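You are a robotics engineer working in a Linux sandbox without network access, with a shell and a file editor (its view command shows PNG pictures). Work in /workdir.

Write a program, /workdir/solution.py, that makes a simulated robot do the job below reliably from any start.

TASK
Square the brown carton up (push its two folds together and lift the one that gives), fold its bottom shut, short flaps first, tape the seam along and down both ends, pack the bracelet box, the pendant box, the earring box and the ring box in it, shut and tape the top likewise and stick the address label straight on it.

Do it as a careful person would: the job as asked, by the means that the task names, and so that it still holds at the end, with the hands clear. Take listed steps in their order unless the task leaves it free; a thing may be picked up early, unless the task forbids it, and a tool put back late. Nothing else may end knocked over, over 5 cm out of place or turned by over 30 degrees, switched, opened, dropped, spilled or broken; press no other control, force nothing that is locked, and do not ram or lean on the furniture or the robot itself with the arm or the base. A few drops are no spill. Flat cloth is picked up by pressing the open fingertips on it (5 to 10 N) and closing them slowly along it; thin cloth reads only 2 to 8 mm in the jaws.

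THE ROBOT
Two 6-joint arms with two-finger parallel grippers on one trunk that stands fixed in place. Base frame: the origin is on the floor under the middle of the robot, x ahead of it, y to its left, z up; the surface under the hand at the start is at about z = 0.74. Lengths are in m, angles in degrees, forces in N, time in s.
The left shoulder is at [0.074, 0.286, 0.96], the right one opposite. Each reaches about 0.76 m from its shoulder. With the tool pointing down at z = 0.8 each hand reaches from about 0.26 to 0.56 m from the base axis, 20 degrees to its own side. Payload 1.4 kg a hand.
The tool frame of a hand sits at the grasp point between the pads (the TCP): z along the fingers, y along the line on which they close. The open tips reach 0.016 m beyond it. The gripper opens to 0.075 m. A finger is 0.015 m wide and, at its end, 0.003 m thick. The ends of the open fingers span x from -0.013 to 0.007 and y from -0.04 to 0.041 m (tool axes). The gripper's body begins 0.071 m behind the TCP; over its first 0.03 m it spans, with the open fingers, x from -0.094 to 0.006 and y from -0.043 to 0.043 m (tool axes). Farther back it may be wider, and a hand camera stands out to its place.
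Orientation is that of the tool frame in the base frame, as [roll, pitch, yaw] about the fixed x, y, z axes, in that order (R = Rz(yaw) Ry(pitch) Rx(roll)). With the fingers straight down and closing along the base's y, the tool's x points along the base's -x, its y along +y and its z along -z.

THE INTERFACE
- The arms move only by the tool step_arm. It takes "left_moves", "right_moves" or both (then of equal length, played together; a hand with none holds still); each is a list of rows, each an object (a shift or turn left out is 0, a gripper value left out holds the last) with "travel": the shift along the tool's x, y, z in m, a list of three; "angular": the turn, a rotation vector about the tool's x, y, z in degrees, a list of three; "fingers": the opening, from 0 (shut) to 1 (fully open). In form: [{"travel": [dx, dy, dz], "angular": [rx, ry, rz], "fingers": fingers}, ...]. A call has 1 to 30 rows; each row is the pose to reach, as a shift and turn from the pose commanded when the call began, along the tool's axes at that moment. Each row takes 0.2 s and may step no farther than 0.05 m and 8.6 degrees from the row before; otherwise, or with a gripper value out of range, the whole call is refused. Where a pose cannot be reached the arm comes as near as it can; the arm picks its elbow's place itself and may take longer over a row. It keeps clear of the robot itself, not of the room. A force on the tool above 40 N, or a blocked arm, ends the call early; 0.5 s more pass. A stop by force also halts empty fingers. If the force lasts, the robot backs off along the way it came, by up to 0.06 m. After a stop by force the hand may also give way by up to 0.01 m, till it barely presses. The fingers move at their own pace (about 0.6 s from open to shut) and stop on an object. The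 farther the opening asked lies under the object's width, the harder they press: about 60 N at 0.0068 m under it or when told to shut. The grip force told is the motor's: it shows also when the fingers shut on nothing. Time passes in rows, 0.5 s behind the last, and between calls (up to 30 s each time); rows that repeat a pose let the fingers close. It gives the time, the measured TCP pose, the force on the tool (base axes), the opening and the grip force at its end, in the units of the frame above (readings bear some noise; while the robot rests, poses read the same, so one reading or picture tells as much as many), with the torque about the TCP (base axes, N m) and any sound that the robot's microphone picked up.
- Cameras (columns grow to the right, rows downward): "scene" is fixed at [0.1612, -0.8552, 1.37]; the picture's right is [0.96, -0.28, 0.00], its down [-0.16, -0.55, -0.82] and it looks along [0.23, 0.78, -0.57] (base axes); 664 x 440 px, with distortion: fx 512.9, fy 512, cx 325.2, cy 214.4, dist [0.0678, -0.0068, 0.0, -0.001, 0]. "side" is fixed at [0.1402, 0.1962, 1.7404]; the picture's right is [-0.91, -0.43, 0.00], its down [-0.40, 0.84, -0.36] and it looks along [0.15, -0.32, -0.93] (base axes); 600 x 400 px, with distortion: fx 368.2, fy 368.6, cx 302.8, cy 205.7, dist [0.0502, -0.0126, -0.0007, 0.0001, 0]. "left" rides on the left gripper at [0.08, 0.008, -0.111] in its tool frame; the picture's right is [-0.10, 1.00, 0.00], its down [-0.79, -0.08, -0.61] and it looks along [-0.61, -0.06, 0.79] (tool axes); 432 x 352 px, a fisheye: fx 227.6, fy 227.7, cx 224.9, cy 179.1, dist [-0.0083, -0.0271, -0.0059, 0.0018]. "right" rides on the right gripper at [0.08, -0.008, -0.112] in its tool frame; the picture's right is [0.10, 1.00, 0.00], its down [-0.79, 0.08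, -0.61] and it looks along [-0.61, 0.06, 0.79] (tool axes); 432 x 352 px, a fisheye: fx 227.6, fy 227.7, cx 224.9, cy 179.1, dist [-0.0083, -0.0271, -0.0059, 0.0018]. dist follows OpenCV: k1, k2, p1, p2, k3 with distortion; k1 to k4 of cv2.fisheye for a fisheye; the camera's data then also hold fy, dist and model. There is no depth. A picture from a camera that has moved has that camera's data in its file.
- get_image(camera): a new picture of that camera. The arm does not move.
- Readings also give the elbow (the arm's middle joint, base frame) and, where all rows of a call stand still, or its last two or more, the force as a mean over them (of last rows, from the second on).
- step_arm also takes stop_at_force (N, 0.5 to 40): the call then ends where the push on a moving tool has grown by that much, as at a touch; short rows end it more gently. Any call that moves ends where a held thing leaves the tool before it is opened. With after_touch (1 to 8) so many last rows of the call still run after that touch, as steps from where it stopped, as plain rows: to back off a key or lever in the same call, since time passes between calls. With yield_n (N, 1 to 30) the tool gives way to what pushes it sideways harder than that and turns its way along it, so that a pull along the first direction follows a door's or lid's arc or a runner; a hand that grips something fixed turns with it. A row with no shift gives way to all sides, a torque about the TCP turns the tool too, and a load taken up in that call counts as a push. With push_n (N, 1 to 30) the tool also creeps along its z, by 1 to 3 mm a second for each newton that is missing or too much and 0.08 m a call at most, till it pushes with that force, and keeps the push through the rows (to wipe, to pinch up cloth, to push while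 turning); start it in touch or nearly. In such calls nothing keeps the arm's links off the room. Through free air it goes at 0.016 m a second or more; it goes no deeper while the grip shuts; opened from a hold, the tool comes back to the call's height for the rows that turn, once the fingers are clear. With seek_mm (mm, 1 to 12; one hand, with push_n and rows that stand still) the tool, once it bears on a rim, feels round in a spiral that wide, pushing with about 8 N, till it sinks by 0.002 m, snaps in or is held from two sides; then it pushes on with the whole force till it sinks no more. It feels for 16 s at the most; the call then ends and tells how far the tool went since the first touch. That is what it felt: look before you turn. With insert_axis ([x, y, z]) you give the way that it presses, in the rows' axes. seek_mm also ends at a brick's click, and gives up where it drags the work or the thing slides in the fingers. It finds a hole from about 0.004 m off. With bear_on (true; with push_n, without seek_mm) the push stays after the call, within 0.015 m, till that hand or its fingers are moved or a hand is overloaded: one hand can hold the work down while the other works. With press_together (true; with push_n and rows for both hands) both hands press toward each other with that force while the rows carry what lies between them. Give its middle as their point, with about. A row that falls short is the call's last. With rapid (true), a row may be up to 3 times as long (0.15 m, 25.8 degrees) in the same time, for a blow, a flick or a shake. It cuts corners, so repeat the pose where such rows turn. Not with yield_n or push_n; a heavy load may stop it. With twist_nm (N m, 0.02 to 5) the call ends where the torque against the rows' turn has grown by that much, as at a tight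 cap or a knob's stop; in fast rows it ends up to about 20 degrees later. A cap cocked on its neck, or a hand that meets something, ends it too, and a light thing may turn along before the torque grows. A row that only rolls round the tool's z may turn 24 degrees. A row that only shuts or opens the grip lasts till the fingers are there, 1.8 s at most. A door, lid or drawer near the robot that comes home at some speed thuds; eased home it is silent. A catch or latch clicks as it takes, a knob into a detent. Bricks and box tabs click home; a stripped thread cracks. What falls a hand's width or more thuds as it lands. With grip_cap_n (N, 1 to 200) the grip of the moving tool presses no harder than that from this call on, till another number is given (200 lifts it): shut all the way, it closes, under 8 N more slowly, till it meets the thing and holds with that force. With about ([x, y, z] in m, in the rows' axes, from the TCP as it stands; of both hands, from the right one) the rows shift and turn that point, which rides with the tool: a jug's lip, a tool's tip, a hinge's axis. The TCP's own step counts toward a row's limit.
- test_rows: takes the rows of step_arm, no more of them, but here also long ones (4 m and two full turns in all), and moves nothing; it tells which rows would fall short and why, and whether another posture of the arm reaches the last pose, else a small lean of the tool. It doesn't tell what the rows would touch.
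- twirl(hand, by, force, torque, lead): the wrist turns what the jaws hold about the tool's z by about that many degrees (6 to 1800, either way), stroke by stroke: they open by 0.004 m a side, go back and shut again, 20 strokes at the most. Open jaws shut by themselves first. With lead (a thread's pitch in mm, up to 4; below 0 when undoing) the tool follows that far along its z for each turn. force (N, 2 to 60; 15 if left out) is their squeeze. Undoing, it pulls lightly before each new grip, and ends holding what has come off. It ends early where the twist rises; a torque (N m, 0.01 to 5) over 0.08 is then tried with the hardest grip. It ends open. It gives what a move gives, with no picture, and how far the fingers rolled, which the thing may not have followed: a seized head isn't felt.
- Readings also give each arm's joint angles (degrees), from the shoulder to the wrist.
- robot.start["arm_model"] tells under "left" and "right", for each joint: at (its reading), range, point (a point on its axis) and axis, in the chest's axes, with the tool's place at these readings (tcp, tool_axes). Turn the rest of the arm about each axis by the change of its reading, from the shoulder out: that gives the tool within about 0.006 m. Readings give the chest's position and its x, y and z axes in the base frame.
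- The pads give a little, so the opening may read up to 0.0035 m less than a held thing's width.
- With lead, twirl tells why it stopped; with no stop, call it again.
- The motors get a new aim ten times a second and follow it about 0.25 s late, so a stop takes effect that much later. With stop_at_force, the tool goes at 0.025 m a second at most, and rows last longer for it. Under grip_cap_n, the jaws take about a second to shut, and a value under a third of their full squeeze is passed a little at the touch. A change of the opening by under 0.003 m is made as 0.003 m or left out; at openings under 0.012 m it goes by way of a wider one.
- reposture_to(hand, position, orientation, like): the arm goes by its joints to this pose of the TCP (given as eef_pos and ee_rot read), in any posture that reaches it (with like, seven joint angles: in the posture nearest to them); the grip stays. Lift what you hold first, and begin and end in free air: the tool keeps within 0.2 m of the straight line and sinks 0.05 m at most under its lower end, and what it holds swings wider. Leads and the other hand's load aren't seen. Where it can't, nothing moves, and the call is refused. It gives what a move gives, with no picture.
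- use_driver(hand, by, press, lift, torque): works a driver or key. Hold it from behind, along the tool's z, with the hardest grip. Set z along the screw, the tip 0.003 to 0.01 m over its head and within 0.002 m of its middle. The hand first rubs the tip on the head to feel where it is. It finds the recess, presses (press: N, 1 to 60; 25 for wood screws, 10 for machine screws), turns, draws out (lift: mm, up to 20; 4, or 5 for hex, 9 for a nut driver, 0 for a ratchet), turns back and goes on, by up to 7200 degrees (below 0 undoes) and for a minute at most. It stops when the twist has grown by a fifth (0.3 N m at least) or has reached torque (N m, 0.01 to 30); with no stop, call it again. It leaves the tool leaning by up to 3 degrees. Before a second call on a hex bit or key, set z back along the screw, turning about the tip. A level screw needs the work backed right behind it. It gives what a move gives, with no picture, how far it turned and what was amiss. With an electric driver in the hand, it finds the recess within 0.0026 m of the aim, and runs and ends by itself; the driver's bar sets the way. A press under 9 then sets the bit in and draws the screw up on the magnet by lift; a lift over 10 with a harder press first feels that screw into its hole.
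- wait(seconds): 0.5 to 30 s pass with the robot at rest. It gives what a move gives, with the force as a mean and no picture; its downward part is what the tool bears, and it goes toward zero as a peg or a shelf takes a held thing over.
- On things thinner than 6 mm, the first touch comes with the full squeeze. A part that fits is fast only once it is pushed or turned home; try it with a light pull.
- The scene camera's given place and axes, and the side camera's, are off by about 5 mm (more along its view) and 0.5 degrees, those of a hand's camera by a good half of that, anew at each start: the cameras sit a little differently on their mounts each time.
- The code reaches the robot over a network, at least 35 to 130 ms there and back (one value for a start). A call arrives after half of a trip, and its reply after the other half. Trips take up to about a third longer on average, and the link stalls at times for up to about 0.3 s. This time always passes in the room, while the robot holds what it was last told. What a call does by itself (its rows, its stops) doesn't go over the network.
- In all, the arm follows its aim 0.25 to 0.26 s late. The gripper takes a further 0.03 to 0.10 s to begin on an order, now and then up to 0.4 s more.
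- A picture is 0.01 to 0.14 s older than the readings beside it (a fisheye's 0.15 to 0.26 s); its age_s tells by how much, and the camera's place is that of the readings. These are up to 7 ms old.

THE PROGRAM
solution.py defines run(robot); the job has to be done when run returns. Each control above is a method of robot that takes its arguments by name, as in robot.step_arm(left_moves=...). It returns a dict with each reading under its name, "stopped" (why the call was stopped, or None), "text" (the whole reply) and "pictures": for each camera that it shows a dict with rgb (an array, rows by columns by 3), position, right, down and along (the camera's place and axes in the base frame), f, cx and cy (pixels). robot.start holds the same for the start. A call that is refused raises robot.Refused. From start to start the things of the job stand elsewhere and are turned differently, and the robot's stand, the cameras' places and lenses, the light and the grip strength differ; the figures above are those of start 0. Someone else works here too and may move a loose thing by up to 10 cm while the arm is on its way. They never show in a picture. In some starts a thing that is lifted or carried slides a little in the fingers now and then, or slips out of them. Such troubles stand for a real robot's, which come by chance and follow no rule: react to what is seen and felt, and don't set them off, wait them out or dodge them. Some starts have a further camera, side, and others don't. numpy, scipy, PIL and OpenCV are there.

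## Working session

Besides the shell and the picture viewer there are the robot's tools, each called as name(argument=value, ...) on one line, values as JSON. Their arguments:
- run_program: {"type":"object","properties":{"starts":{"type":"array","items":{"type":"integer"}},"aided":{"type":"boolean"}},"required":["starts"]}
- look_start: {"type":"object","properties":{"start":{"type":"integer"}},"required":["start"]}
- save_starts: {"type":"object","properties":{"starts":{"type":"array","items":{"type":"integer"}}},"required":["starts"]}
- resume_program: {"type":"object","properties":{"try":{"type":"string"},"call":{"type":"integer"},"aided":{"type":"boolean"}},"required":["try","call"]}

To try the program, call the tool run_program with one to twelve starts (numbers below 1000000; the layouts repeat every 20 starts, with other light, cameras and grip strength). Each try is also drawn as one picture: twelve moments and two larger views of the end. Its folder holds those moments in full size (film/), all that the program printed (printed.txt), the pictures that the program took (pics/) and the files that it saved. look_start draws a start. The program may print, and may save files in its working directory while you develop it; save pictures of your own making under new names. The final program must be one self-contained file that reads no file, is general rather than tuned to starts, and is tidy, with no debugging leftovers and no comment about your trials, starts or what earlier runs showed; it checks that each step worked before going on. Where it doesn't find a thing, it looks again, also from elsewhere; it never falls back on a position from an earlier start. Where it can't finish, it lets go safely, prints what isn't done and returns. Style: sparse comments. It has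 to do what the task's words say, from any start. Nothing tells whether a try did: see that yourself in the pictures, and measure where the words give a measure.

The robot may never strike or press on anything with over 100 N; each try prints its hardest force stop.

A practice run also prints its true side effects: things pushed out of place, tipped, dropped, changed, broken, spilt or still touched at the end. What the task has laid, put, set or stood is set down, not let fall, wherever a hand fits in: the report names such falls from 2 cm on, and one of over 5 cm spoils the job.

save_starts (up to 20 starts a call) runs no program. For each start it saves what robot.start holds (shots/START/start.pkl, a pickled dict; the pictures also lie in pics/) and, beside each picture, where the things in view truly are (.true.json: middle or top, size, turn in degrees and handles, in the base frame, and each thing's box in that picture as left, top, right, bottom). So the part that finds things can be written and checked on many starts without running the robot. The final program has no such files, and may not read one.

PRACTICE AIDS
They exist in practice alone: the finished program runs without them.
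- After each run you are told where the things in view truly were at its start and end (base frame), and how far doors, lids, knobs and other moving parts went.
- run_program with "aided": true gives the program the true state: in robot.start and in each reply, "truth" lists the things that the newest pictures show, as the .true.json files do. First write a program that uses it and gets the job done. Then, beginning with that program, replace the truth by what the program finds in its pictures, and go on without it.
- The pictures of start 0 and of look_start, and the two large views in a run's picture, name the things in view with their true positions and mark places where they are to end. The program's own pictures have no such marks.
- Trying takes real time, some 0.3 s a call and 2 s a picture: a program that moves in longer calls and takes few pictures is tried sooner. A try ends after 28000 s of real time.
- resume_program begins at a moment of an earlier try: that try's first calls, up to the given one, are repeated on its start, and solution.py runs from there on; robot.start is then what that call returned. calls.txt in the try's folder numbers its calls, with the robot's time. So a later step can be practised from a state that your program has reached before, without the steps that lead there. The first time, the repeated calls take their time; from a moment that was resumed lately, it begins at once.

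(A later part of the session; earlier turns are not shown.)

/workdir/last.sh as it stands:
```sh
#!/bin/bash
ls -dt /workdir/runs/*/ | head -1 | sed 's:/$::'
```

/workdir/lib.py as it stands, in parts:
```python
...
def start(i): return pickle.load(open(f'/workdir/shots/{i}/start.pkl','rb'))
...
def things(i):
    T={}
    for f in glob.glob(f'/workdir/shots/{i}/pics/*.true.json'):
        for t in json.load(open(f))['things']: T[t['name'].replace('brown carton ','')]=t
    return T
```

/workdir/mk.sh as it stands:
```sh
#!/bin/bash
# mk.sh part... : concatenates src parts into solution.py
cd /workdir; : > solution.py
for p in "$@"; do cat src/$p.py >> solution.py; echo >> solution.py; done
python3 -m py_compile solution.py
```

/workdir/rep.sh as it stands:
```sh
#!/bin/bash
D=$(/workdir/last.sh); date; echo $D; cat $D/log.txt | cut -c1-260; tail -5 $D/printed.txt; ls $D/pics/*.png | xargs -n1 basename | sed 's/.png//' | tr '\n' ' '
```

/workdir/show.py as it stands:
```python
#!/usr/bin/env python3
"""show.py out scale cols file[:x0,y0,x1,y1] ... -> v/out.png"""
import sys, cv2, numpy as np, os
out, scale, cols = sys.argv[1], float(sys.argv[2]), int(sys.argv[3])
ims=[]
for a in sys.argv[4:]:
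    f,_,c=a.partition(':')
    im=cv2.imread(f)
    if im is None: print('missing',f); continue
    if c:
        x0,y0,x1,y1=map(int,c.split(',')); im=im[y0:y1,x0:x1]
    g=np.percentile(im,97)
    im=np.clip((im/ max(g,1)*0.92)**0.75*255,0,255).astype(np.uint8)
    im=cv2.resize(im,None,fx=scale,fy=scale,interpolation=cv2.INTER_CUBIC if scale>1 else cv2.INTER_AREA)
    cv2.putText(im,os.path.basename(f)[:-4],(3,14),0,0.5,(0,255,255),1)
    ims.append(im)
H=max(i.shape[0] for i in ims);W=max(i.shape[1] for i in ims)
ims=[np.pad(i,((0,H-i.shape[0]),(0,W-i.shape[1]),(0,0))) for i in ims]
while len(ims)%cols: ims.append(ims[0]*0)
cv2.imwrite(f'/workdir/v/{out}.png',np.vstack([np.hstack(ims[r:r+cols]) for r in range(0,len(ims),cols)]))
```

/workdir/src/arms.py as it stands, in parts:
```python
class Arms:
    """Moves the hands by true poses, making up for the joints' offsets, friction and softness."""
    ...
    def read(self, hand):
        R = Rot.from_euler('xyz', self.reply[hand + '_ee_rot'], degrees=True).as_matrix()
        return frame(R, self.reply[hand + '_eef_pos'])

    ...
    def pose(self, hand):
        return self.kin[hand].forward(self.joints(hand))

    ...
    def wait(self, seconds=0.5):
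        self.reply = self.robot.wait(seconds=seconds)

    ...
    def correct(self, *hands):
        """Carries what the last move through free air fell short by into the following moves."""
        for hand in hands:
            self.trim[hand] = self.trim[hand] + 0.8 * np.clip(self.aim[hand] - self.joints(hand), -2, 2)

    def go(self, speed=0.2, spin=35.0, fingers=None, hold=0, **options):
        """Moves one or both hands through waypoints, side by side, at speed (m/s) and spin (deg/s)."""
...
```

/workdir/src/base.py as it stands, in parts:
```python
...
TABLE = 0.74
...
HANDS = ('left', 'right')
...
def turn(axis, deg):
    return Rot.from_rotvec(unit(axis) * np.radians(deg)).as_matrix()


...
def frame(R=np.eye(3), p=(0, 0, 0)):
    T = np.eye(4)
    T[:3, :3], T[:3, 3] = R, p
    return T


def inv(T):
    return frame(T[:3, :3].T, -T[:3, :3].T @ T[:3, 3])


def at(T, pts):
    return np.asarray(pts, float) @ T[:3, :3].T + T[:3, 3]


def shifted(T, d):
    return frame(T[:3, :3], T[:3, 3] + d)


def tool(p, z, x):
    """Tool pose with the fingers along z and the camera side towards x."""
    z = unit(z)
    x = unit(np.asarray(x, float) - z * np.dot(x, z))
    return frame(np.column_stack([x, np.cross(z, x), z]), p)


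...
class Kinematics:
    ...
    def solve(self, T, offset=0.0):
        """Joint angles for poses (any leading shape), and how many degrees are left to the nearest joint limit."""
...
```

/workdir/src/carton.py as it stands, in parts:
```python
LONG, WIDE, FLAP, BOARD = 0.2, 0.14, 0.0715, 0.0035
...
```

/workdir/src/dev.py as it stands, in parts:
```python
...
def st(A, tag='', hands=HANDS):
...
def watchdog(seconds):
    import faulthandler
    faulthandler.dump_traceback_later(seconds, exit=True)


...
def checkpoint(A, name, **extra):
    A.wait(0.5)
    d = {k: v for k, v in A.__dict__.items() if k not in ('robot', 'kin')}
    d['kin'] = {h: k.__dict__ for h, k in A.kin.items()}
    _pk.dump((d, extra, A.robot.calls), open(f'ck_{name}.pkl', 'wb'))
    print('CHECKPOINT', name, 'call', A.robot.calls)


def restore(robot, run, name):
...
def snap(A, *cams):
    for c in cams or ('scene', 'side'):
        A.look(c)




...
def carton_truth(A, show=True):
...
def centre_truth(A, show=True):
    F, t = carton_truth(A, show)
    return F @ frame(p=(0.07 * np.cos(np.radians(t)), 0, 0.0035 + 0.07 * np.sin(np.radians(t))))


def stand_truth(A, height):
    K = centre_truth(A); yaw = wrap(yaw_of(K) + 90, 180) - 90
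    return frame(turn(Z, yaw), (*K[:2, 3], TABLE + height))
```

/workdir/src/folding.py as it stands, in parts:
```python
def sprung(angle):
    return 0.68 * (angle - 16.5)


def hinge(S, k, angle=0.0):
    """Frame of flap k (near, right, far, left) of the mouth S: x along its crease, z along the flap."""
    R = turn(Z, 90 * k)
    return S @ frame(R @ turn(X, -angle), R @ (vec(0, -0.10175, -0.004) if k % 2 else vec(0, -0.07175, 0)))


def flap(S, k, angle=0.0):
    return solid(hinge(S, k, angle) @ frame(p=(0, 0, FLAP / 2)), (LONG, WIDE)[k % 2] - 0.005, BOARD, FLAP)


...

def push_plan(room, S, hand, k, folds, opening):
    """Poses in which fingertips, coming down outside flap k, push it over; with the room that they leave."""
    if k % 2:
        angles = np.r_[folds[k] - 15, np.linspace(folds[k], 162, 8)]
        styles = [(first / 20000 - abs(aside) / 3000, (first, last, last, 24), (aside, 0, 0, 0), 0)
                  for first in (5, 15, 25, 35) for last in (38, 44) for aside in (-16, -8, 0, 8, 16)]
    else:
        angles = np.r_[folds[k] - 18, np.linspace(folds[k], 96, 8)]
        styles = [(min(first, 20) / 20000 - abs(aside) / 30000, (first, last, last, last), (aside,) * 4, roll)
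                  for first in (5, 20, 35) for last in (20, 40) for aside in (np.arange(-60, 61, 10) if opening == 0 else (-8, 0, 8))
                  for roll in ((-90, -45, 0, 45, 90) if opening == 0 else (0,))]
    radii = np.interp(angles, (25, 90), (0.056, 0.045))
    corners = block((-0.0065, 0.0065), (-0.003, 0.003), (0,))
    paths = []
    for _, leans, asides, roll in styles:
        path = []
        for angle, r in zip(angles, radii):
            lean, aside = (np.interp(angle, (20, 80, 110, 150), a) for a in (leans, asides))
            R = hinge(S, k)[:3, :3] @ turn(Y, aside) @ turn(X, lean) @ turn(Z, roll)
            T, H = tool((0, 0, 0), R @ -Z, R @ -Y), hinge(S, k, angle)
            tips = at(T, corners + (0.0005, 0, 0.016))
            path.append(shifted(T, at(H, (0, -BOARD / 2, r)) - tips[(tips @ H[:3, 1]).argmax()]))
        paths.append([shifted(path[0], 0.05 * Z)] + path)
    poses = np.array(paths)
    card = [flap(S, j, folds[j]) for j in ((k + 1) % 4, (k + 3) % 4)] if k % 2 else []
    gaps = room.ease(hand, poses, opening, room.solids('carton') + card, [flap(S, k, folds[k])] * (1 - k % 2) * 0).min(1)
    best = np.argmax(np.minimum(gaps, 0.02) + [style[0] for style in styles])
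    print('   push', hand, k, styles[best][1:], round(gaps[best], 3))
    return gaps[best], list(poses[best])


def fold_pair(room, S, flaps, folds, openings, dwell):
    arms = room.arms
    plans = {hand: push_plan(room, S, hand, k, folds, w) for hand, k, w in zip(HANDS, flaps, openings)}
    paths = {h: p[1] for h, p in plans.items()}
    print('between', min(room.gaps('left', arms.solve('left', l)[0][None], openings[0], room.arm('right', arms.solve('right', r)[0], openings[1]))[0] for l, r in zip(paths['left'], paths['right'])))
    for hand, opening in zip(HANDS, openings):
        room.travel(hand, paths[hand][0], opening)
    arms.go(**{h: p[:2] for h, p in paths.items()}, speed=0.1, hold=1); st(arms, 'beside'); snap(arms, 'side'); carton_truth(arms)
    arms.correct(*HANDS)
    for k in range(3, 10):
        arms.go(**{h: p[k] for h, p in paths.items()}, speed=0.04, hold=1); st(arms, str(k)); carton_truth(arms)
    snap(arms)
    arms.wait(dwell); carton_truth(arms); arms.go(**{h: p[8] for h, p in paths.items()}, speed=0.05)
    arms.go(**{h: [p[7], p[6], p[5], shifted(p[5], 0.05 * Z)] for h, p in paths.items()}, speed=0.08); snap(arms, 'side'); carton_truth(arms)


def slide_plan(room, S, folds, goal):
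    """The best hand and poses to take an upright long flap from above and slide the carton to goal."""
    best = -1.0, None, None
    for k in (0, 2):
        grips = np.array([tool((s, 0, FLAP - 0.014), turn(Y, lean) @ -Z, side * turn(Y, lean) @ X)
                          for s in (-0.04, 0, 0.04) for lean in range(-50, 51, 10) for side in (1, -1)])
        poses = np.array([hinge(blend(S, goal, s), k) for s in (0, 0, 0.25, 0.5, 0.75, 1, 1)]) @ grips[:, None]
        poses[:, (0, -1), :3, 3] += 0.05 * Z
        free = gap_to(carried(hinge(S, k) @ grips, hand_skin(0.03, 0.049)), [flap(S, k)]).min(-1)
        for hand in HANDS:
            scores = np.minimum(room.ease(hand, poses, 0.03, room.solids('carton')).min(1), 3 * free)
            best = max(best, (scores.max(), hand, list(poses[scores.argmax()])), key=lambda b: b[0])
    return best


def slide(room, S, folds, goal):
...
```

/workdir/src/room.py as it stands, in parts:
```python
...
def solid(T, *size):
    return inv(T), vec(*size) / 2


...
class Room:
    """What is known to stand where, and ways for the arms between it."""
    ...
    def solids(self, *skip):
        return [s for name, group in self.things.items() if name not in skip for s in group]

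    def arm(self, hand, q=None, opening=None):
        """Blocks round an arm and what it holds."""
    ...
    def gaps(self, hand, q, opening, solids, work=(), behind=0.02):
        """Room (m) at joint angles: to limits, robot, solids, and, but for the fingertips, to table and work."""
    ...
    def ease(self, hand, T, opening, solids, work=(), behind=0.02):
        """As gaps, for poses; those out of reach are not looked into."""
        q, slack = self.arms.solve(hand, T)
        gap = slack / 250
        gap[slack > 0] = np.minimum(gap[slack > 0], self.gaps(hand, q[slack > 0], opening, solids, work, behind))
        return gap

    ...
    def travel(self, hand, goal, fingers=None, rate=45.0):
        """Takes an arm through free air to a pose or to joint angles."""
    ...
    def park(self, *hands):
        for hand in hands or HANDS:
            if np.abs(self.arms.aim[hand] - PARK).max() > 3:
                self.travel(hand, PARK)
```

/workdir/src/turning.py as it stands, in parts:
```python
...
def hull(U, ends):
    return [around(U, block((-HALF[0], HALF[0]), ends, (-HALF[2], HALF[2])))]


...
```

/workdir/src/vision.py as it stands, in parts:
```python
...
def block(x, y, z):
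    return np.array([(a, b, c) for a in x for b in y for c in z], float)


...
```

```bash
cd /workdir; python3 - <<'EOF'
s=open('src/folding.py').read()
s=s.replace("def push_plan(room, S, hand, k, folds, opening):","def push_plan(room, S, hand, k, folds, opening, beside=()):")
s=s.replace("for first in (5, 20, 35) for last in (20, 40) for aside","for first in (5, 20, 35) for last in (35, 45) for aside")
s=s.replace("room.solids('carton') + card, [flap(S, k, folds[k])] * (1 - k % 2) * 0).min(1)","room.solids('carton') + card + list(beside)).min(1)")
s=s.replace("""    plans = {hand: push_plan(room, S, hand, k, folds, w) for hand, k, w in zip(HANDS, flaps, openings)}
    paths = {h: p[1] for h, p in plans.items()}
""","""    paths = dict(right=push_plan(room, S, 'right', flaps[1], folds, openings[1])[1])
    beside = [b for T in paths['right'][-3::2] for b in room.arm('right', arms.solve('right', T)[0], openings[1])]
    paths['left'] = push_plan(room, S, 'left', flaps[0], folds, openings[0], beside)[1]
""").replace("styles[best][1:], round","np.array(styles[best][1:3])[:, [0, 2]].ravel(), styles[best][3], round")
open('src/folding.py','w').write(s)
EOF
cat > t.py <<'EOF'
exec(open('lib.py').read())
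for p in ('turning','folding','taping'): exec(open(f'src/{p}.py').read())
print=P
class R0: start=start(0)
A=Arms(R0); room=Room(A)
for H in (0.1675,0.0995):
    for x,y in ((0.35,-0.17),(0.40,-0.15),(0.43,-0.15)):
        S=frame(turn(Z,-38),(x,y,TABLE+H))
        r=push_plan(room,S,'right',0,[0,90,0,90],0.06)[1]
        beside = [b for T in r[-3::2] for b in room.arm('right', A.solve('right', T)[0], 0.06)]
        l=push_plan(room,S,'left',2,[0,90,0,90],0,beside)[1]
        P('   between',np.round([room.gaps('left', A.solve('left', a)[0][None], 0, room.arm('right', A.solve('right', b)[0], 0.06))[0] for a,b in zip(l,r)],3))
EOF
time timeout 500 python3 t.py
cat > src/x.py <<'EOF'
def run(robot):
    watchdog(900)
    A,e=restore(robot,'042_start17','short'); snap(A,'side'); room=Room(A)
    room.things['carton']=hull(centre_truth(A),(-0.12,0.12))
    S=stand_truth(A,0.1675); goal=frame(turn(Z,-38),(0.40,-0.16,S[2,3]))
    slide(room,S,[0,90,0,90],goal)
    room.things['carton']=hull(centre_truth(A),(-0.12,0.12))
    room.park(); snap(A,'side'); S=stand_truth(A,0.1675)
    checkpoint(A,'slid',S=S)
    fold_pair(room,S,(2,0),[0,90,0,90],(0,0.06),5)
    room.things['carton']=hull(centre_truth(A),(-0.12,0.1))
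    room.park(); snap(A,'side'); S=stand_truth(A,0.1675)
    checkpoint(A,'long',S=S)
EOF
./mk.sh base arms vision survey room carton turning folding taping dev x
```

```text
   push right 0 [20 35  0  0] 0 0.061
   push left 2 [20 45 30 30] 90 0.015
   between [0.102 0.112 0.077 0.051 0.034 0.03  0.026 0.017 0.017 0.018]
   push right 0 [20 35  0  0] 0 0.071
   push left 2 [35 45 40 40] 90 0.015
   between [0.137 0.137 0.103 0.076 0.055 0.039 0.029 0.015 0.017 0.018]
   push right 0 [20 35  0  0] 0 0.07
   push left 2 [20 45 40 40] 90 0.013
   between [0.112 0.112 0.077 0.051 0.034 0.03  0.028 0.013 0.017 0.018]
   push right 0 [20 35  0  0] 0 0.052
   push left 2 [20 45 30 30] 90 0.015
   between [0.112 0.112 0.077 0.051 0.034 0.03  0.026 0.017 0.017 0.018]
   push right 0 [20 35  0  0] 0 0.098
   push left 2 [20 45 30 30] 90 0.015
   between [0.112 0.112 0.077 0.051 0.034 0.03  0.026 0.017 0.017 0.018]
   push right 0 [20 35  0  0] 0 0.127
   push left 2 [35 45 40 40] 90 0.015
   between [0.137 0.137 0.103 0.076 0.055 0.039 0.029 0.015 0.017 0.018]
real	0m5.847s
user	0m5.761s
sys	0m0.200s
```

resume_program(try="042_start17", call=148, aided=true)

```text
start 17: the program ran to its end; ended at 308 s after 32 calls; force stops 0; side effects: none; picture: runs/052_start17/film.png
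truly, at the start (base frame, m): brown carton middle [0.468, -0.131, 0.742], turned -91.0 degrees; bracelet box middle [0.666, -0.05, 0.753], turned 44.0 degrees; brown carton inside top [0.426, -0.131, 0.813], turned -91.0 degrees; pendant box middle [0.543, 0.116, 0.755], turned 130.0 degrees; earring box middle [0.398, 0.126, 0.754], turned -22.0 degrees; ring box middle [0.356, 0.236, 0.759], turned -83.0 degrees; address label middle [0.639, 0.101, 0.815], turned -88.0 degrees; brown carton front bottom flap middle [0.384, -0.13, 0.742], turned to 0.0 degrees (shut 90.0, open 0.0); brown carton left bottom flap middle [0.389, -0.1, 0.748], turned to 0.0 degrees (shut 90.0, open 0.0); brown carton back bottom flap middle [0.382, -0.27, 0.751], turned to 0.0 degrees (shut 90.0, open 0.0); care box middle [0.475, 0.455, 0.755], turned -90.0 degrees; brown carton left wall middle [0.469, -0.101, 0.748], turned to 2.0 degrees (shut 90.0, open 0.0); brown carton right bottom flap middle [0.386, -0.3, 0.744], turned to -0.0 degrees (shut 90.0, open 0.0); brown carton back wall middle [0.466, -0.271, 0.751], turned to 178.0 degrees (shut 90.0, open 0.0); brown carton right wall middle [0.466, -0.302, 0.744], turned to 2.0 degrees (shut 90.0, open 0.0); brown carton left top flap middle [0.549, -0.103, 0.748], turned to 0.0 degrees (shut 90.0, open 0.0)
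truly, at the end (base frame, m): brown carton middle [0.344, -0.21, 0.859], turned -42.0 degrees; bracelet box middle [0.666, -0.05, 0.753], turned 44.0 degrees; brown carton inside top [0.392, -0.157, 0.901], turned -42.0 degrees; pendant box middle [0.543, 0.116, 0.755], turned 130.0 degrees; earring box middle [0.398, 0.126, 0.754], turned -22.0 degrees; ring box middle [0.356, 0.236, 0.759], turned -83.0 degrees; address label middle [0.639, 0.101, 0.815], turned -88.0 degrees; brown carton front bottom flap middle [0.347, -0.207, 0.942], turned to 7.5 degrees (shut 90.0, open 0.0); brown carton right bottom flap middle [0.441, -0.201, 0.904], turned to 89.0 degrees (shut 90.0, open 0.0); brown carton right wall middle [0.468, -0.224, 0.859], turned to 90.1 degrees (shut 90.0, open 0.0); brown carton front top flap middle [0.344, -0.211, 0.775], turned to -0.1 degrees (shut 90.0, open 0.0); care box middle [0.475, 0.455, 0.755], turned -90.0 degrees; brown carton left bottom flap middle [0.343, -0.112, 0.905], turned to 86.3 degrees (shut 90.0, open 0.0); brown carton right top flap middle [0.468, -0.225, 0.779], turned to -0.0 degrees (shut 90.0, open 0.0); brown carton back bottom flap middle [0.439, -0.104, 0.943], turned to 1.4 degrees (shut 90.0, open 0.0); brown carton left wall middle [0.316, -0.089, 0.859], turned to 90.1 degrees (shut 90.0, open 0.0)
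truly, parts that move: brown carton front bottom flap turns from 90 (shut) to 0 (open) degrees: 0 at the start, -0.4 to 19.7 on the way, 7.5 at the end; brown carton left bottom flap turns from 90 (shut) to 0 (open) degrees: 0 at the start, 0 to 87.4 on the way, 86.3 at the end; brown carton back bottom flap turns from 90 (shut) to 0 (open) degrees: 0 at the start, -0.6 to 13.7 on the way, 1.4 at the end; brown carton left wall turns from 90 (shut) to 0 (open) degrees: 2 at the start, 2 to 90.6 on the way, 90.1 at the end; brown carton right bottom flap turns from 90 (shut) to 0 (open) degrees: -0 at the start, -0 to 89.5 on the way, 89 at the end; brown carton back wall turns from 90 (shut) to 0 (open) degrees: 178 at the start, 89.4 to 178 on the way, 89.9 at the end; brown carton right wall turns from 90 (shut) to 0 (open) degrees: 2 at the start, 2 to 90.6 on the way, 90.1 at the end; brown carton left top flap turns from 90 (shut) to 0 (open) degrees: 0 at the start, 0 to 0 on the way, -0 at the end
```

```bash
cd /workdir; ./rep.sh; D=$(./last.sh); ./show.py a 1.3 3 $(for f in $D/pics/*.png; do echo $f:150,60,520,340; done)
```

```text
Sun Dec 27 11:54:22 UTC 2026
/workdir/runs/052_start17
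    carton c[ 0.409 -0.143  0.859] rpy[-90.   -0.1 -59.5] skew 87 bot[-0.4, 89.5, -0.6, 86.8] top[-0.4, -0.0, nan, nan] n8 err0.6
    carton c[ 0.409 -0.143  0.859] rpy[-90.   -0.1 -59.5] skew 87 bot[-0.4, 89.5, -0.6, 86.8] top[-0.4, -0.0, nan, nan] n8 err0.6
slide left 0.05940812666442937
   route left 2 1 -0.001 [0.032 0.016]
[262.2] grip stop=None | l p[ 0.453 -0.075  0.952] lag[  1   0 -13] 1.7d F[  8 -10   2] w2.6
    carton c[ 0.408 -0.144  0.859] rpy[-90.   -0.  -59.3] skew 87 bot[-0.4, 89.5, -0.5, 86.8] top[nan, nan, 1.4, -0.0] n10 err0.7
[264.2] slid stop=None | l p[ 0.416 -0.076  0.953] lag[  4   2 -12] 1.8d F[ 9 -8  3] w2.6
    carton c[ 0.4   -0.155  0.859] rpy[-89.9  -0.3 -38.1] skew 87 bot[-0.4, 89.5, 1.0, 86.8] top[nan, nan, 0.2, -0.0] n10 err0.6
    carton c[ 0.401 -0.155  0.859] rpy[-90.    0.  -37.8] skew 87 bot[-0.4, 89.5, 1.0, 86.8] top[nan, nan, 0.2, -0.0] n10 err0.6
    carton c[ 0.401 -0.155  0.859] rpy[-90.    0.  -37.8] skew 87 bot[-0.4, 89.5, 1.0, 86.8] top[nan, nan, 0.2, -0.0] n10 err0.6
   route left 2 1 0.0 [0.016 0.032]
    carton c[ 0.401 -0.155  0.859] rpy[-90.   -0.  -37.9] skew 87 bot[-0.4, 89.5, 1.0, 86.8] top[-0.0, -0.0, nan, nan] n9 err0.6
CHECKPOINT slid call 159
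   push right 0 [20 35  0  0] 0 0.059
   push left 2 [35 45 50 50] 90 0.013
between 0.014033381745920191
   route left 2 1 -0.003 [0.032 0.024]
   route right 2 1 -0.004 [0.032 0.032]
[281.1] beside stop=None | l p[ 0.458 -0.067  0.952] lag[  1   2 -11] 2.1d F[ 0 -1  3] w0.0 | r p[ 0.338 -0.237  0.974] lag[ 0 -1  1] 0.4d F[6 0 2] w59.7
    carton c[ 0.401 -0.155  0.859] rpy[-90.    0.  -37.8] skew 87 bot[-0.4, 89.5, 1.0, 86.8] top[-0.0, nan, 0.2, nan] n10 err0.6
[283.0] 3 stop=None | l p[ 0.456 -0.086  0.962] lag[ 12  11 -13] 2.9d F[-5  8 -3] w0.0 | r p[ 0.355 -0.218  0.97 ] lag[-3 -6 -6] 1.9d F[-9 -4 -3] w59.4
    carton c[ 0.409 -0.152  0.859] rpy[-90.1  -0.1 -39.9] skew 87 bot[7.1, 89.5, 2.6, 86.9] top[-0.0, nan, 0.5, nan] n10 err0.6
[284.2] 4 stop=None | l p[ 0.457 -0.091  0.965] lag[20 17 -5] 4.2d F[4 4 4] w0.0 | r p[ 0.358 -0.214  0.969] lag[ -7 -12  -2] 3.6d F[-2 -4  5] w59.7
    carton c[ 0.409 -0.152  0.859] rpy[-90.   -0.  -40.5] skew 88 bot[11.7, 89.5, 6.2, 87.1] top[-0.1, nan, 0.5, nan] n10 err0.7
[285.4] 5 stop=None | l p[ 0.459 -0.096  0.963] lag[28 19  2] 5.7d F[3 6 4] w0.0 | r p[ 0.36  -0.21   0.963] lag[-10 -14   3] 3.8d F[ 3 -4  5] w59.4
    carton c[ 0.409 -0.153  0.859] rpy[-90.    0.1 -40.9] skew 88 bot[16.5, 89.5, 8.4, 87.2] top[0.0, nan, 0.4, nan] n10 err0.8
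[286.6] 6 stop=None | l p[ 0.462 -0.103  0.957] lag[35 18  7] 7.2d F[1 7 5] w0.0 | r p[ 0.355 -0.212  0.943] lag[-23 -18  -6] 7.4d F[-5 -2  8] w59.4
    carton c[ 0.41  -0.156  0.859] rpy[-90.   -0.  -40.3] skew 88 bot[19.3, 89.5, 11.0, 87.3] top[0.5, nan, 0.2, nan] n10 err0.6
[287.9] 7 stop=None | l p[ 0.466 -0.105  0.954] lag[45 20 13] 9.9d F[4 6 7] w0.0 | r p[ 0.355 -0.212  0.934] lag[-33 -29 -10] 10.9d F[-4 -7  9] w59.7
    carton c[ 0.413 -0.155  0.859] rpy[-90.    0.1 -41.3] skew 88 bot[19.7, 89.5, 13.7, 87.4] top[0.2, nan, 0.3, nan] n10 err0.6
[289.1] 8 stop=None | l p[ 0.472 -0.104  0.942] lag[52 22 13] 10.8d F[4 5 6] w0.0 | r p[ 0.351 -0.209  0.924] lag[-32 -30  -8] 10.2d F[ 0 -7  7] w59.4
    carton c[ 0.415 -0.153  0.859] rpy[-90.1   0.  -42.1] skew 88 bot[16.9, 89.5, 9.1, 86.9] top[-1.3, nan, 2.2, nan] n10 err0.8
[290.3] 9 stop=None | l p[ 0.477 -0.103  0.939] lag[56 22 20] 11.7d F[5 9 7] w0.0 | r p[ 0.352 -0.208  0.919] lag[-31 -29  -3] 10.5d F[-7 -8 16] w59.4
    carton c[ 0.417 -0.152  0.859] rpy[-89.9   0.1 -42.3] skew 88 bot[19.0, 89.4, 9.8, 86.9] top[-2.4, nan, 3.0, nan] n10 err0.4
    carton c[ 0.418 -0.151  0.859] rpy[-90.1   0.1 -42.4] skew 88 bot[18.8, 89.4, 9.8, 86.9] top[-3.2, nan, 3.8, nan] n10 err0.4
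    carton c[ 0.402 -0.161  0.866] rpy[-84.1  -0.1 -43.3] skew 91 bot[7.5, 89.1, 1.6, 86.4] top[nan, nan, -0.2, -0.0] n10 err0.6
    carton c[ 0.402 -0.161  0.866] rpy[-84.1  -0.1 -43.3] skew 91 bot[7.5, 89.1, 1.6, 86.4] top[nan, nan, -0.2, -0.0] n10 err0.6
   route left 2 1 -0.0 [0.003 0.032]
   route right 3 5 -0.003 [0.008 0.032]
    carton c[ 0.403 -0.153  0.859] rpy[-90.   -0.1 -40.9] skew 90 bot[7.5, 89.0, 1.4, 86.3] top[-0.1, -0.0, nan, nan] n9 err0.6
CHECKPOINT long call 180
188_side 198_side 203_side 212_scene 213_side 217_side 221_side 
```

View /workdir/v/a.png

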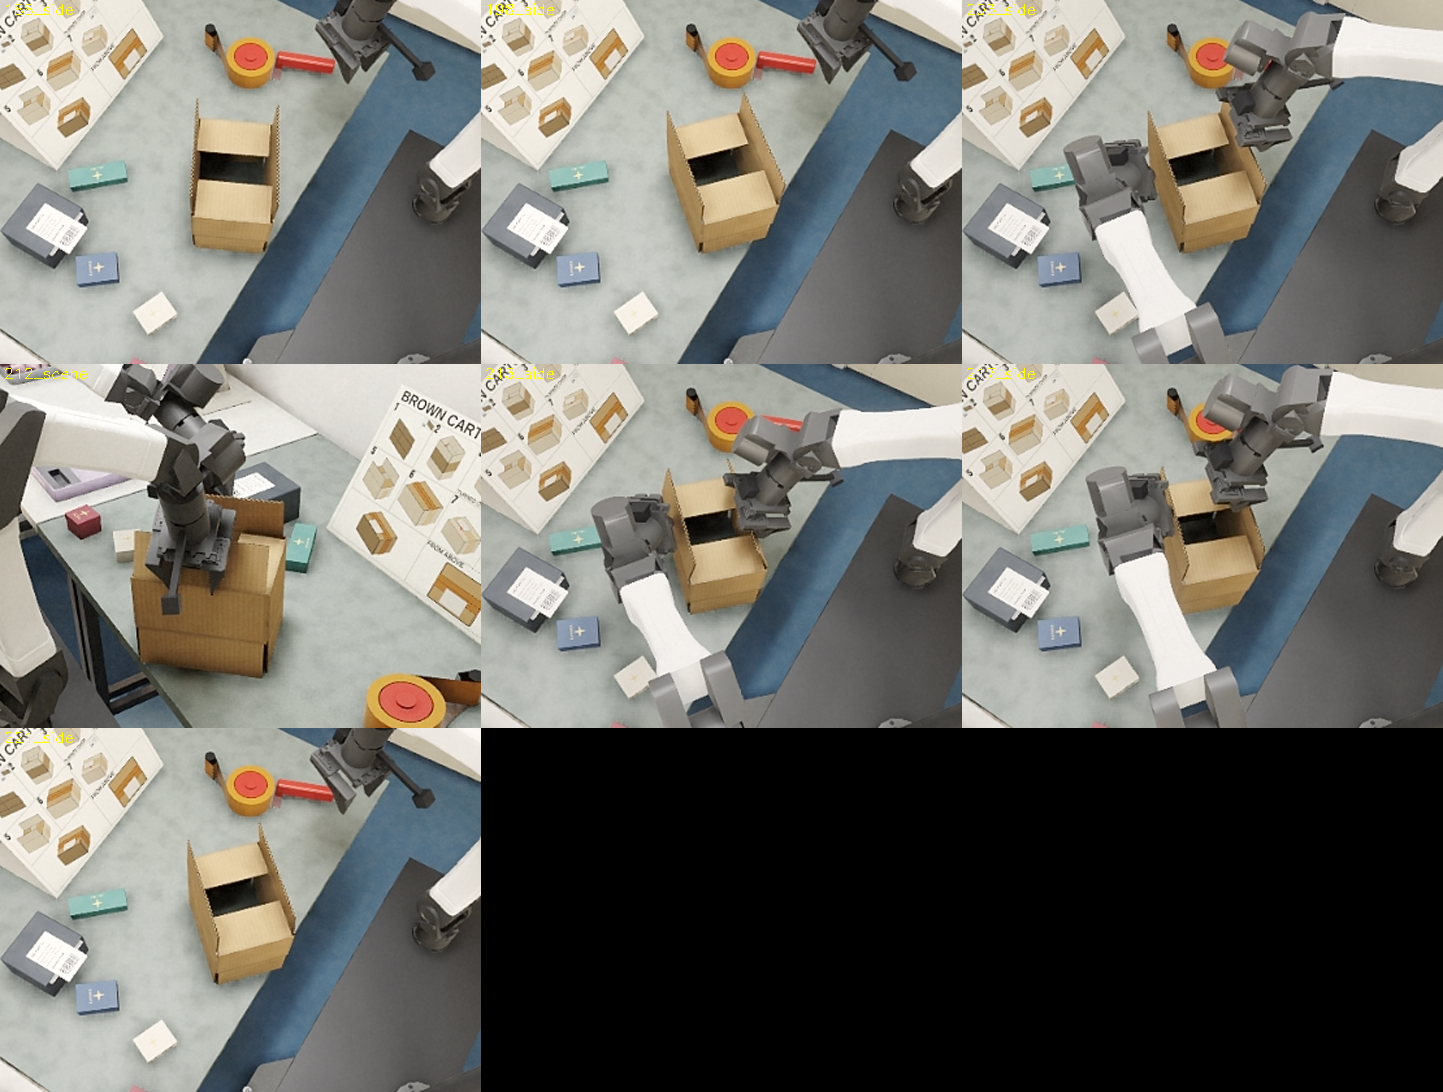

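```bash
cd /workdir; python3 - <<'EOF'
s=open('src/folding.py').read()
i=s.index('def push_plan'); j=s.index('def slide_plan')
s=s[:i]+'''def push_plan(room, S, hand, k, angles, opening, beside):
    """Poses in which fingertips, coming down outside flap k, push it through angles; with the room that they leave."""
    if k % 2:
        styles = [(first / 20000 - abs(aside) / 3000, (first, last, last, 24), (aside, 0, 0, 0), 0)
                  for first in (5, 15, 25, 35) for last in (38, 44) for aside in (-16, -8, 0, 8, 16)]
    elif opening:
        styles = [(-abs(aside) / 3000, (first, last, last, last), (aside,) * 4, 0)
                  for first in (20, 35) for last in (35, 45) for aside in (-8, 0, 8)]
    else:
        styles = [(-abs(aside) / 30000, (first, last, last, last), (aside,) * 4, roll) for first in (20, 35)
                  for last in (35, 45) for aside in range(-60, 61, 10) for roll in (-90, -45, 0, 45, 90)]
    corners = block((-0.006, 0.007), (-0.003, 0.003), (0.016,))
    paths = []
    for _, leans, asides, roll in styles:
        path = []
        for angle in angles:
            lean, aside = (np.interp(angle, (20, 80, 110, 150), a) for a in (leans, asides))
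            R = hinge(S, k)[:3, :3] @ turn(Y, aside) @ turn(X, lean) @ turn(Z, roll)
            T, H = tool((0, 0, 0), R @ -Z, R @ -Y), hinge(S, k, angle)
            tips, touch = at(T, corners), at(H, (0, -BOARD / 2, np.interp(angle, (25, 90), (0.054, 0.045))))
            path.append(shifted(T, touch - tips[(tips @ H[:3, 1]).argmax()]))
        paths.append([shifted(path[0], 0.05 * Z)] + path)
    poses = np.array(paths)
    gaps = room.ease(hand, poses, opening, room.solids('carton') + beside).min(1)
    best = np.argmax(np.minimum(gaps, 0.02) + [style[0] for style in styles])
    print('   push', hand, k, np.array(styles[best][1:3])[:, [0, 2]].ravel(), styles[best][3], round(gaps[best], 3))
    return gaps[best], list(poses[best])


def fold_pair(room, S, flaps, start, most, dwell):
    """Pushes two opposite flaps over at once, so that the carton stays between the hands."""
    arms = room.arms
    short = flaps[0] % 2
    flaps, openings = dict(zip(HANDS, flaps)), dict(zip(HANDS, (0.04, 0.04) if short else (0.0, 0.06)))
    angles = np.r_[start - 18, np.linspace(start + 4, most, int((most - start) / 10) + 1)]
    beside, paths = [flap(S, 0), flap(S, 2)] if short else [], {}
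    for hand in HANDS[::-1]:
        gap, paths[hand] = push_plan(room, S, hand, flaps[hand], angles, openings[hand], beside)
        beside = beside + room.arm(hand, arms.solve(hand, paths[hand][-1])[0], openings[hand])
    for hand in HANDS:
        room.travel(hand, paths[hand][0], openings[hand])
    arms.go(**{h: p[1] for h, p in paths.items()}, speed=0.1, hold=1)
    arms.correct(*HANDS)
    arms.go(**{h: p[1] for h, p in paths.items()}, hold=1); st(arms, 'beside'); carton_truth(arms)
    force, i = dict.fromkeys(HANDS, 2.0), 1
    for _ in range(2 * len(angles) + 6):
        inward = {h: hinge(S, flaps[h], angles[i])[:3, 1] for h in HANDS}
        arms.go(**{h: paths[h][i + 1] for h in HANDS}, speed=0.04, push={h: force[h] * inward[h] for h in HANDS})
        lag = {h: (paths[h][i + 1] - arms.pose(h))[:3, 3] @ inward[h] for h in HANDS}
        print('   ', round(angles[i]), np.round(list(force.values()), 1), np.round(np.array(list(lag.values())) * 1000), [np.round(at(inv(hinge(S, flaps[h], angles[i])), (arms.pose(h) - paths[h][i + 1])[:3, 3] + hinge(S, flaps[h])[:3, 3]) * 1000) for h in HANDS]); carton_truth(arms)
        force = {h: np.clip(force[h] + 150 * lag[h], 0, 14) for h in HANDS}
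        i += np.mean(list(lag.values())) < 0.009
        if i == len(angles):
            break
    snap(arms)
    arms.wait(dwell); carton_truth(arms)
    back = np.flatnonzero(angles > sprung(most) - 12)[::-1] + 1
    arms.go(**{h: [paths[h][j] for j in back] for h in HANDS}, speed=0.05, push=dict.fromkeys(HANDS, 0 * Z))
    arms.go(**{h: shifted(paths[h][back[-1]], 0.05 * Z) for h in HANDS}, speed=0.1); snap(arms, 'side'); carton_truth(arms)


'''+s[j:]
open('src/folding.py','w').write(s)
EOF
cat > src/x.py <<'EOF'
def run(robot):
    watchdog(900)
    A,e=restore(robot,'052_start17','slid'); room=Room(A); S=e['S']
    room.things['carton']=[solid(S@frame(p=(0,0,-0.048)),0.207,0.147,0.24)]
    fold_pair(room,S,(2,0),0,88,5)
    room.things['carton']=hull(centre_truth(A),(-0.12,0.1))
    room.park(); snap(A,'side'); S=stand_truth(A,0.1675)
    checkpoint(A,'long',S=S)
EOF
./mk.sh base arms vision survey room carton turning folding taping dev x
```

```text
(no output)
```

resume_program(try="052_start17", call=159, aided=true)

```text
start 17: the program ran to its end; ended at 313 s after 28 calls; force stops 0; side effects: none; picture: runs/053_start17/film.png
truly, at the start (base frame, m): brown carton middle [0.468, -0.131, 0.742], turned -91.0 degrees; bracelet box middle [0.666, -0.05, 0.753], turned 44.0 degrees; brown carton inside top [0.426, -0.131, 0.813], turned -91.0 degrees; pendant box middle [0.543, 0.116, 0.755], turned 130.0 degrees; earring box middle [0.398, 0.126, 0.754], turned -22.0 degrees; ring box middle [0.356, 0.236, 0.759], turned -83.0 degrees; address label middle [0.639, 0.101, 0.815], turned -88.0 degrees; brown carton front bottom flap middle [0.384, -0.13, 0.742], turned to 0.0 degrees (shut 90.0, open 0.0); brown carton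 left bottom flap middle [0.389, -0.1, 0.748], turned to 0.0 degrees (shut 90.0, open 0.0); brown carton back bottom flap middle [0.382, -0.27, 0.751], turned to 0.0 degrees (shut 90.0, open 0.0); care box middle [0.475, 0.455, 0.755], turned -90.0 degrees; brown carton left wall middle [0.469, -0.101, 0.748], turned to 2.0 degrees (shut 90.0, open 0.0); brown carton right bottom flap middle [0.386, -0.3, 0.744], turned to -0.0 degrees (shut 90.0, open 0.0); brown carton back wall middle [0.466, -0.271, 0.751], turned to 178.0 degrees (shut 90.0, open 0.0); brown carton right wall middle [0.466, -0.302, 0.744], turned to 2.0 degrees (shut 90.0, open 0.0); brown carton left top flap middle [0.549, -0.103, 0.748], turned to 0.0 degrees (shut 90.0, open 0.0)
truly, at the end (base frame, m): brown carton middle [0.313, -0.21, 0.859], turned -35.0 degrees; bracelet box middle [0.666, -0.05, 0.753], turned 44.0 degrees; brown carton inside top [0.355, -0.151, 0.901], turned -35.0 degrees; pendant box middle [0.543, 0.116, 0.755], turned 130.0 degrees; earring box middle [0.398, 0.126, 0.754], turned -22.0 degrees; ring box middle [0.356, 0.236, 0.759], turned -83.0 degrees; address label middle [0.639, 0.101, 0.815], turned -88.0 degrees; brown carton front bottom flap middle [0.317, -0.204, 0.942], turned to 10.8 degrees (shut 90.0, open 0.0); brown carton right bottom flap middle [0.409, -0.19, 0.904], turned to 88.9 degrees (shut 90.0, open 0.0); brown carton front top flap middle [0.313, -0.21, 0.775], turned to -0.4 degrees (shut 90.0, open 0.0); care box middle [0.475, 0.455, 0.755], turned -90.0 degrees; brown carton left bottom flap middle [0.301, -0.114, 0.906], turned to 86.1 degrees (shut 90.0, open 0.0); brown carton back bottom flap middle [0.396, -0.096, 0.943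], turned to 4.2 degrees (shut 90.0, open 0.0); brown carton right top flap middle [0.438, -0.211, 0.779], turned to -0.0 degrees (shut 90.0, open 0.0); brown carton left wall middle [0.272, -0.093, 0.859], turned to 89.3 degrees (shut 90.0, open 0.0); red tape gun middle [0.509, -0.485, 0.769], turned 21.0 degrees
truly, parts that move: brown carton front bottom flap turns from 90 (shut) to 0 (open) degrees: 0 at the start, -0.4 to 26.2 on the way, 10.8 at the end; brown carton left bottom flap turns from 90 (shut) to 0 (open) degrees: 0 at the start, 0 to 87.4 on the way, 86.1 at the end; brown carton back bottom flap turns from 90 (shut) to 0 (open) degrees: 0 at the start, -0.6 to 15.1 on the way, 4.2 at the end; brown carton left wall turns from 90 (shut) to 0 (open) degrees: 2 at the start, 2 to 92.5 on the way, 89.3 at the end; brown carton right bottom flap turns from 90 (shut) to 0 (open) degrees: -0 at the start, -0 to 89.5 on the way, 88.9 at the end; brown carton back wall turns from 90 (shut) to 0 (open) degrees: 178 at the start, 87.5 to 178 on the way, 90.7 at the end; brown carton right wall turns from 90 (shut) to 0 (open) degrees: 2 at the start, 2 to 92.5 on the way, 89.3 at the end; brown carton left top flap turns from 90 (shut) to 0 (open) degrees: 0 at the start, 0 to 0 on the way, -0 at the end
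```

```bash
cd /workdir; ./rep.sh; D=$(./last.sh); ./show.py a 1.1 4 $(for f in $D/pics/*.png; do echo $f:150,60,520,340; done)
```

```text
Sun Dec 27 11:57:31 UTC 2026
/workdir/runs/053_start17
   push right 0 [20 35  0  0] 0 0.061
   push left 2 [35 45 40 40] 90 0.015
   route left 2 1 -0.003 [0.032 0.024]
   route right 2 1 -0.003 [0.032 0.03 ]
[281.6] beside stop=None | l p[ 0.456 -0.07   0.955] lag[ 0  0 -8] 1.2d F[ 8 -5  1] w0.0 | r p[ 0.341 -0.236  0.968] lag[ 2 -1 -4] 0.7d F[ 1 -1  4] w59.7
    carton c[ 0.401 -0.155  0.859] rpy[-90.    0.  -37.8] skew 87 bot[-0.4, 89.5, 1.0, 86.8] top[-0.0, nan, 0.2, nan] n10 err0.6
    4 [2. 2.] [3. 3.] [array([-1., -3.,  0.]), array([-0., -3., -4.])]
    carton c[ 0.403 -0.153  0.859] rpy[-90.   -0.1 -39. ] skew 87 bot[4.2, 89.5, 2.3, 86.9] top[0.0, nan, 0.2, nan] n10 err0.6
    14 [2.5 2.5] [8. 6.] [array([-1., -8., -5.]), array([-2., -6., -5.])]
    carton c[ 0.403 -0.153  0.859] rpy[-90.   -0.1 -39.2] skew 88 bot[9.6, 89.5, 5.6, 87.0] top[0.0, nan, 0.3, nan] n10 err0.5
    25 [3.6 3.4] [13.  9.] [array([ -4., -13., -10.]), array([-5., -9., -6.])]
    carton c[ 0.403 -0.154  0.859] rpy[-89.9  -0.1 -38.7] skew 88 bot[15.9, 89.5, 9.3, 87.2] top[0.0, nan, 0.3, nan] n10 err0.6
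    25 [5.5 4.8] [10.  7.] [array([ -4., -10., -10.]), array([-5., -7., -5.])]
    carton c[ 0.403 -0.156  0.859] rpy[-90.   -0.1 -38.3] skew 88 bot[18.0, 89.5, 10.2, 87.3] top[0.5, nan, -0.3, nan] n10 err0.6
    36 [7.  5.8] [10. 12.] [array([ -7., -10., -14.]), array([ -9., -12., -17.])]
    carton c[ 0.402 -0.158  0.859] rpy[-90.1  -0.1 -38.7] skew 88 bot[20.5, 89.5, 12.7, 87.3] top[1.5, nan, -0.8, nan] n10 err0.6
    36 [8.5 7.6] [ 9. 12.] [array([ -7.,  -9., -15.]), array([ -9., -12., -16.])]
    carton c[ 0.402 -0.158  0.859] rpy[-90.   -0.1 -38.7] skew 88 bot[20.8, 89.5, 12.7, 87.3] top[1.5, nan, -0.8, nan] n10 err0.7
    36 [9.9 9.4] [ 9. 12.] [array([ -7.,  -9., -15.]), array([ -9., -12., -16.])]
    carton c[ 0.402 -0.158  0.859] rpy[-90.1  -0.1 -38.8] skew 88 bot[20.9, 89.5, 12.8, 87.3] top[1.5, nan, -0.8, nan] n10 err0.5
    36 [11.3 11.1] [ 9. 11.] [array([ -7.,  -9., -14.]), array([-10., -11., -16.])]
    carton c[ 0.402 -0.158  0.859] rpy[-90.1  -0.1 -38.8] skew 88 bot[21.1, 89.5, 13.2, 87.3] top[1.5, nan, -0.8, nan] n10 err0.5
    36 [12.6 12.8] [ 7. 11.] [array([ -7.,  -7., -14.]), array([-11., -11., -15.])]
    carton c[ 0.402 -0.158  0.859] rpy[-90.   -0.  -38.7] skew 88 bot[22.3, 89.5, 15.1, 87.4] top[1.5, nan, -0.8, nan] n10 err0.6
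    46 [13.7 14. ] [ 2. 12.] [array([-10.,  -2., -28.]), array([-15., -12., -32.])]
    carton c[ 0.399 -0.161  0.859] rpy[-89.9   0.1 -38.8] skew 88 bot[23.2, 89.5, 12.8, 87.4] top[4.4, nan, -3.0, nan] n10 err0.7
    56 [13.9 14. ] [-4.  9.] [array([-13.,   4., -39.]), array([-18.,  -9., -47.])]
    carton c[ 0.398 -0.163  0.859] rpy[-90.    0.  -39.3] skew 88 bot[24.2, 89.5, 7.2, 87.1] top[5.9, nan, -4.0, nan] n10 err0.4
    67 [13.3 14. ] [-4.  0.] [array([-12.,   4., -44.]), array([-18.,  -0., -61.])]
    carton c[ 0.402 -0.16   0.859] rpy[-89.9  -0.  -39.6] skew 88 bot[26.2, 89.5, 4.9, 86.9] top[1.6, nan, 0.1, nan] n10 err0.5
    78 [12.6 14. ] [-3. -8.] [array([-13.,   3., -45.]), array([-19.,   8., -58.])]
    carton c[ 0.404 -0.157  0.859] rpy[-90.   -0.  -39.7] skew 88 bot[23.2, 89.5, 4.9, 86.9] top[-0.6, nan, 2.2, nan] n10 err0.5
    88 [12.1 12.9] [-28. -12.] [array([-16.,  28., -57.]), array([-17.,  12., -44.])]
    carton c[ 0.412 -0.148  0.858] rpy[-90.  -0. -40.] skew 88 bot[20.4, 89.4, 4.5, 86.8] top[-11.1, nan, 11.8, nan] n10 err0.5
    carton c[ 0.414 -0.146  0.857] rpy[-90.   -0.1 -40.1] skew 88 bot[19.4, 89.4, 4.5, 86.8] top[-13.7, nan, 14.3, nan] n10 err0.5
    carton c[ 0.416 -0.158  0.941] rpy[-93.4  -2.5 -38.7] skew 88 bot[19.8, 89.4, 4.4, 86.7] top[-1.3, nan, 0.1, nan] n10 err0.5
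    carton c[ 0.416 -0.158  0.941] rpy[-93.4  -2.5 -38.7] skew 88 bot[19.8, 89.4, 4.4, 86.7] top[-1.3, nan, 0.1, nan] n10 err0.5
   route left 2 1 -0.003 [-0.048  0.032]
   route right 2 1 -0.003 [-0.035  0.032]
    carton c[ 0.365 -0.148  0.859] rpy[-90.    0.  -34.5] skew 89 bot[10.8, 88.9, 4.2, 86.1] top[-0.4, -0.0, nan, nan] n9 err0.5
CHECKPOINT long call 187
220_scene 221_side 225_side 229_side 
```

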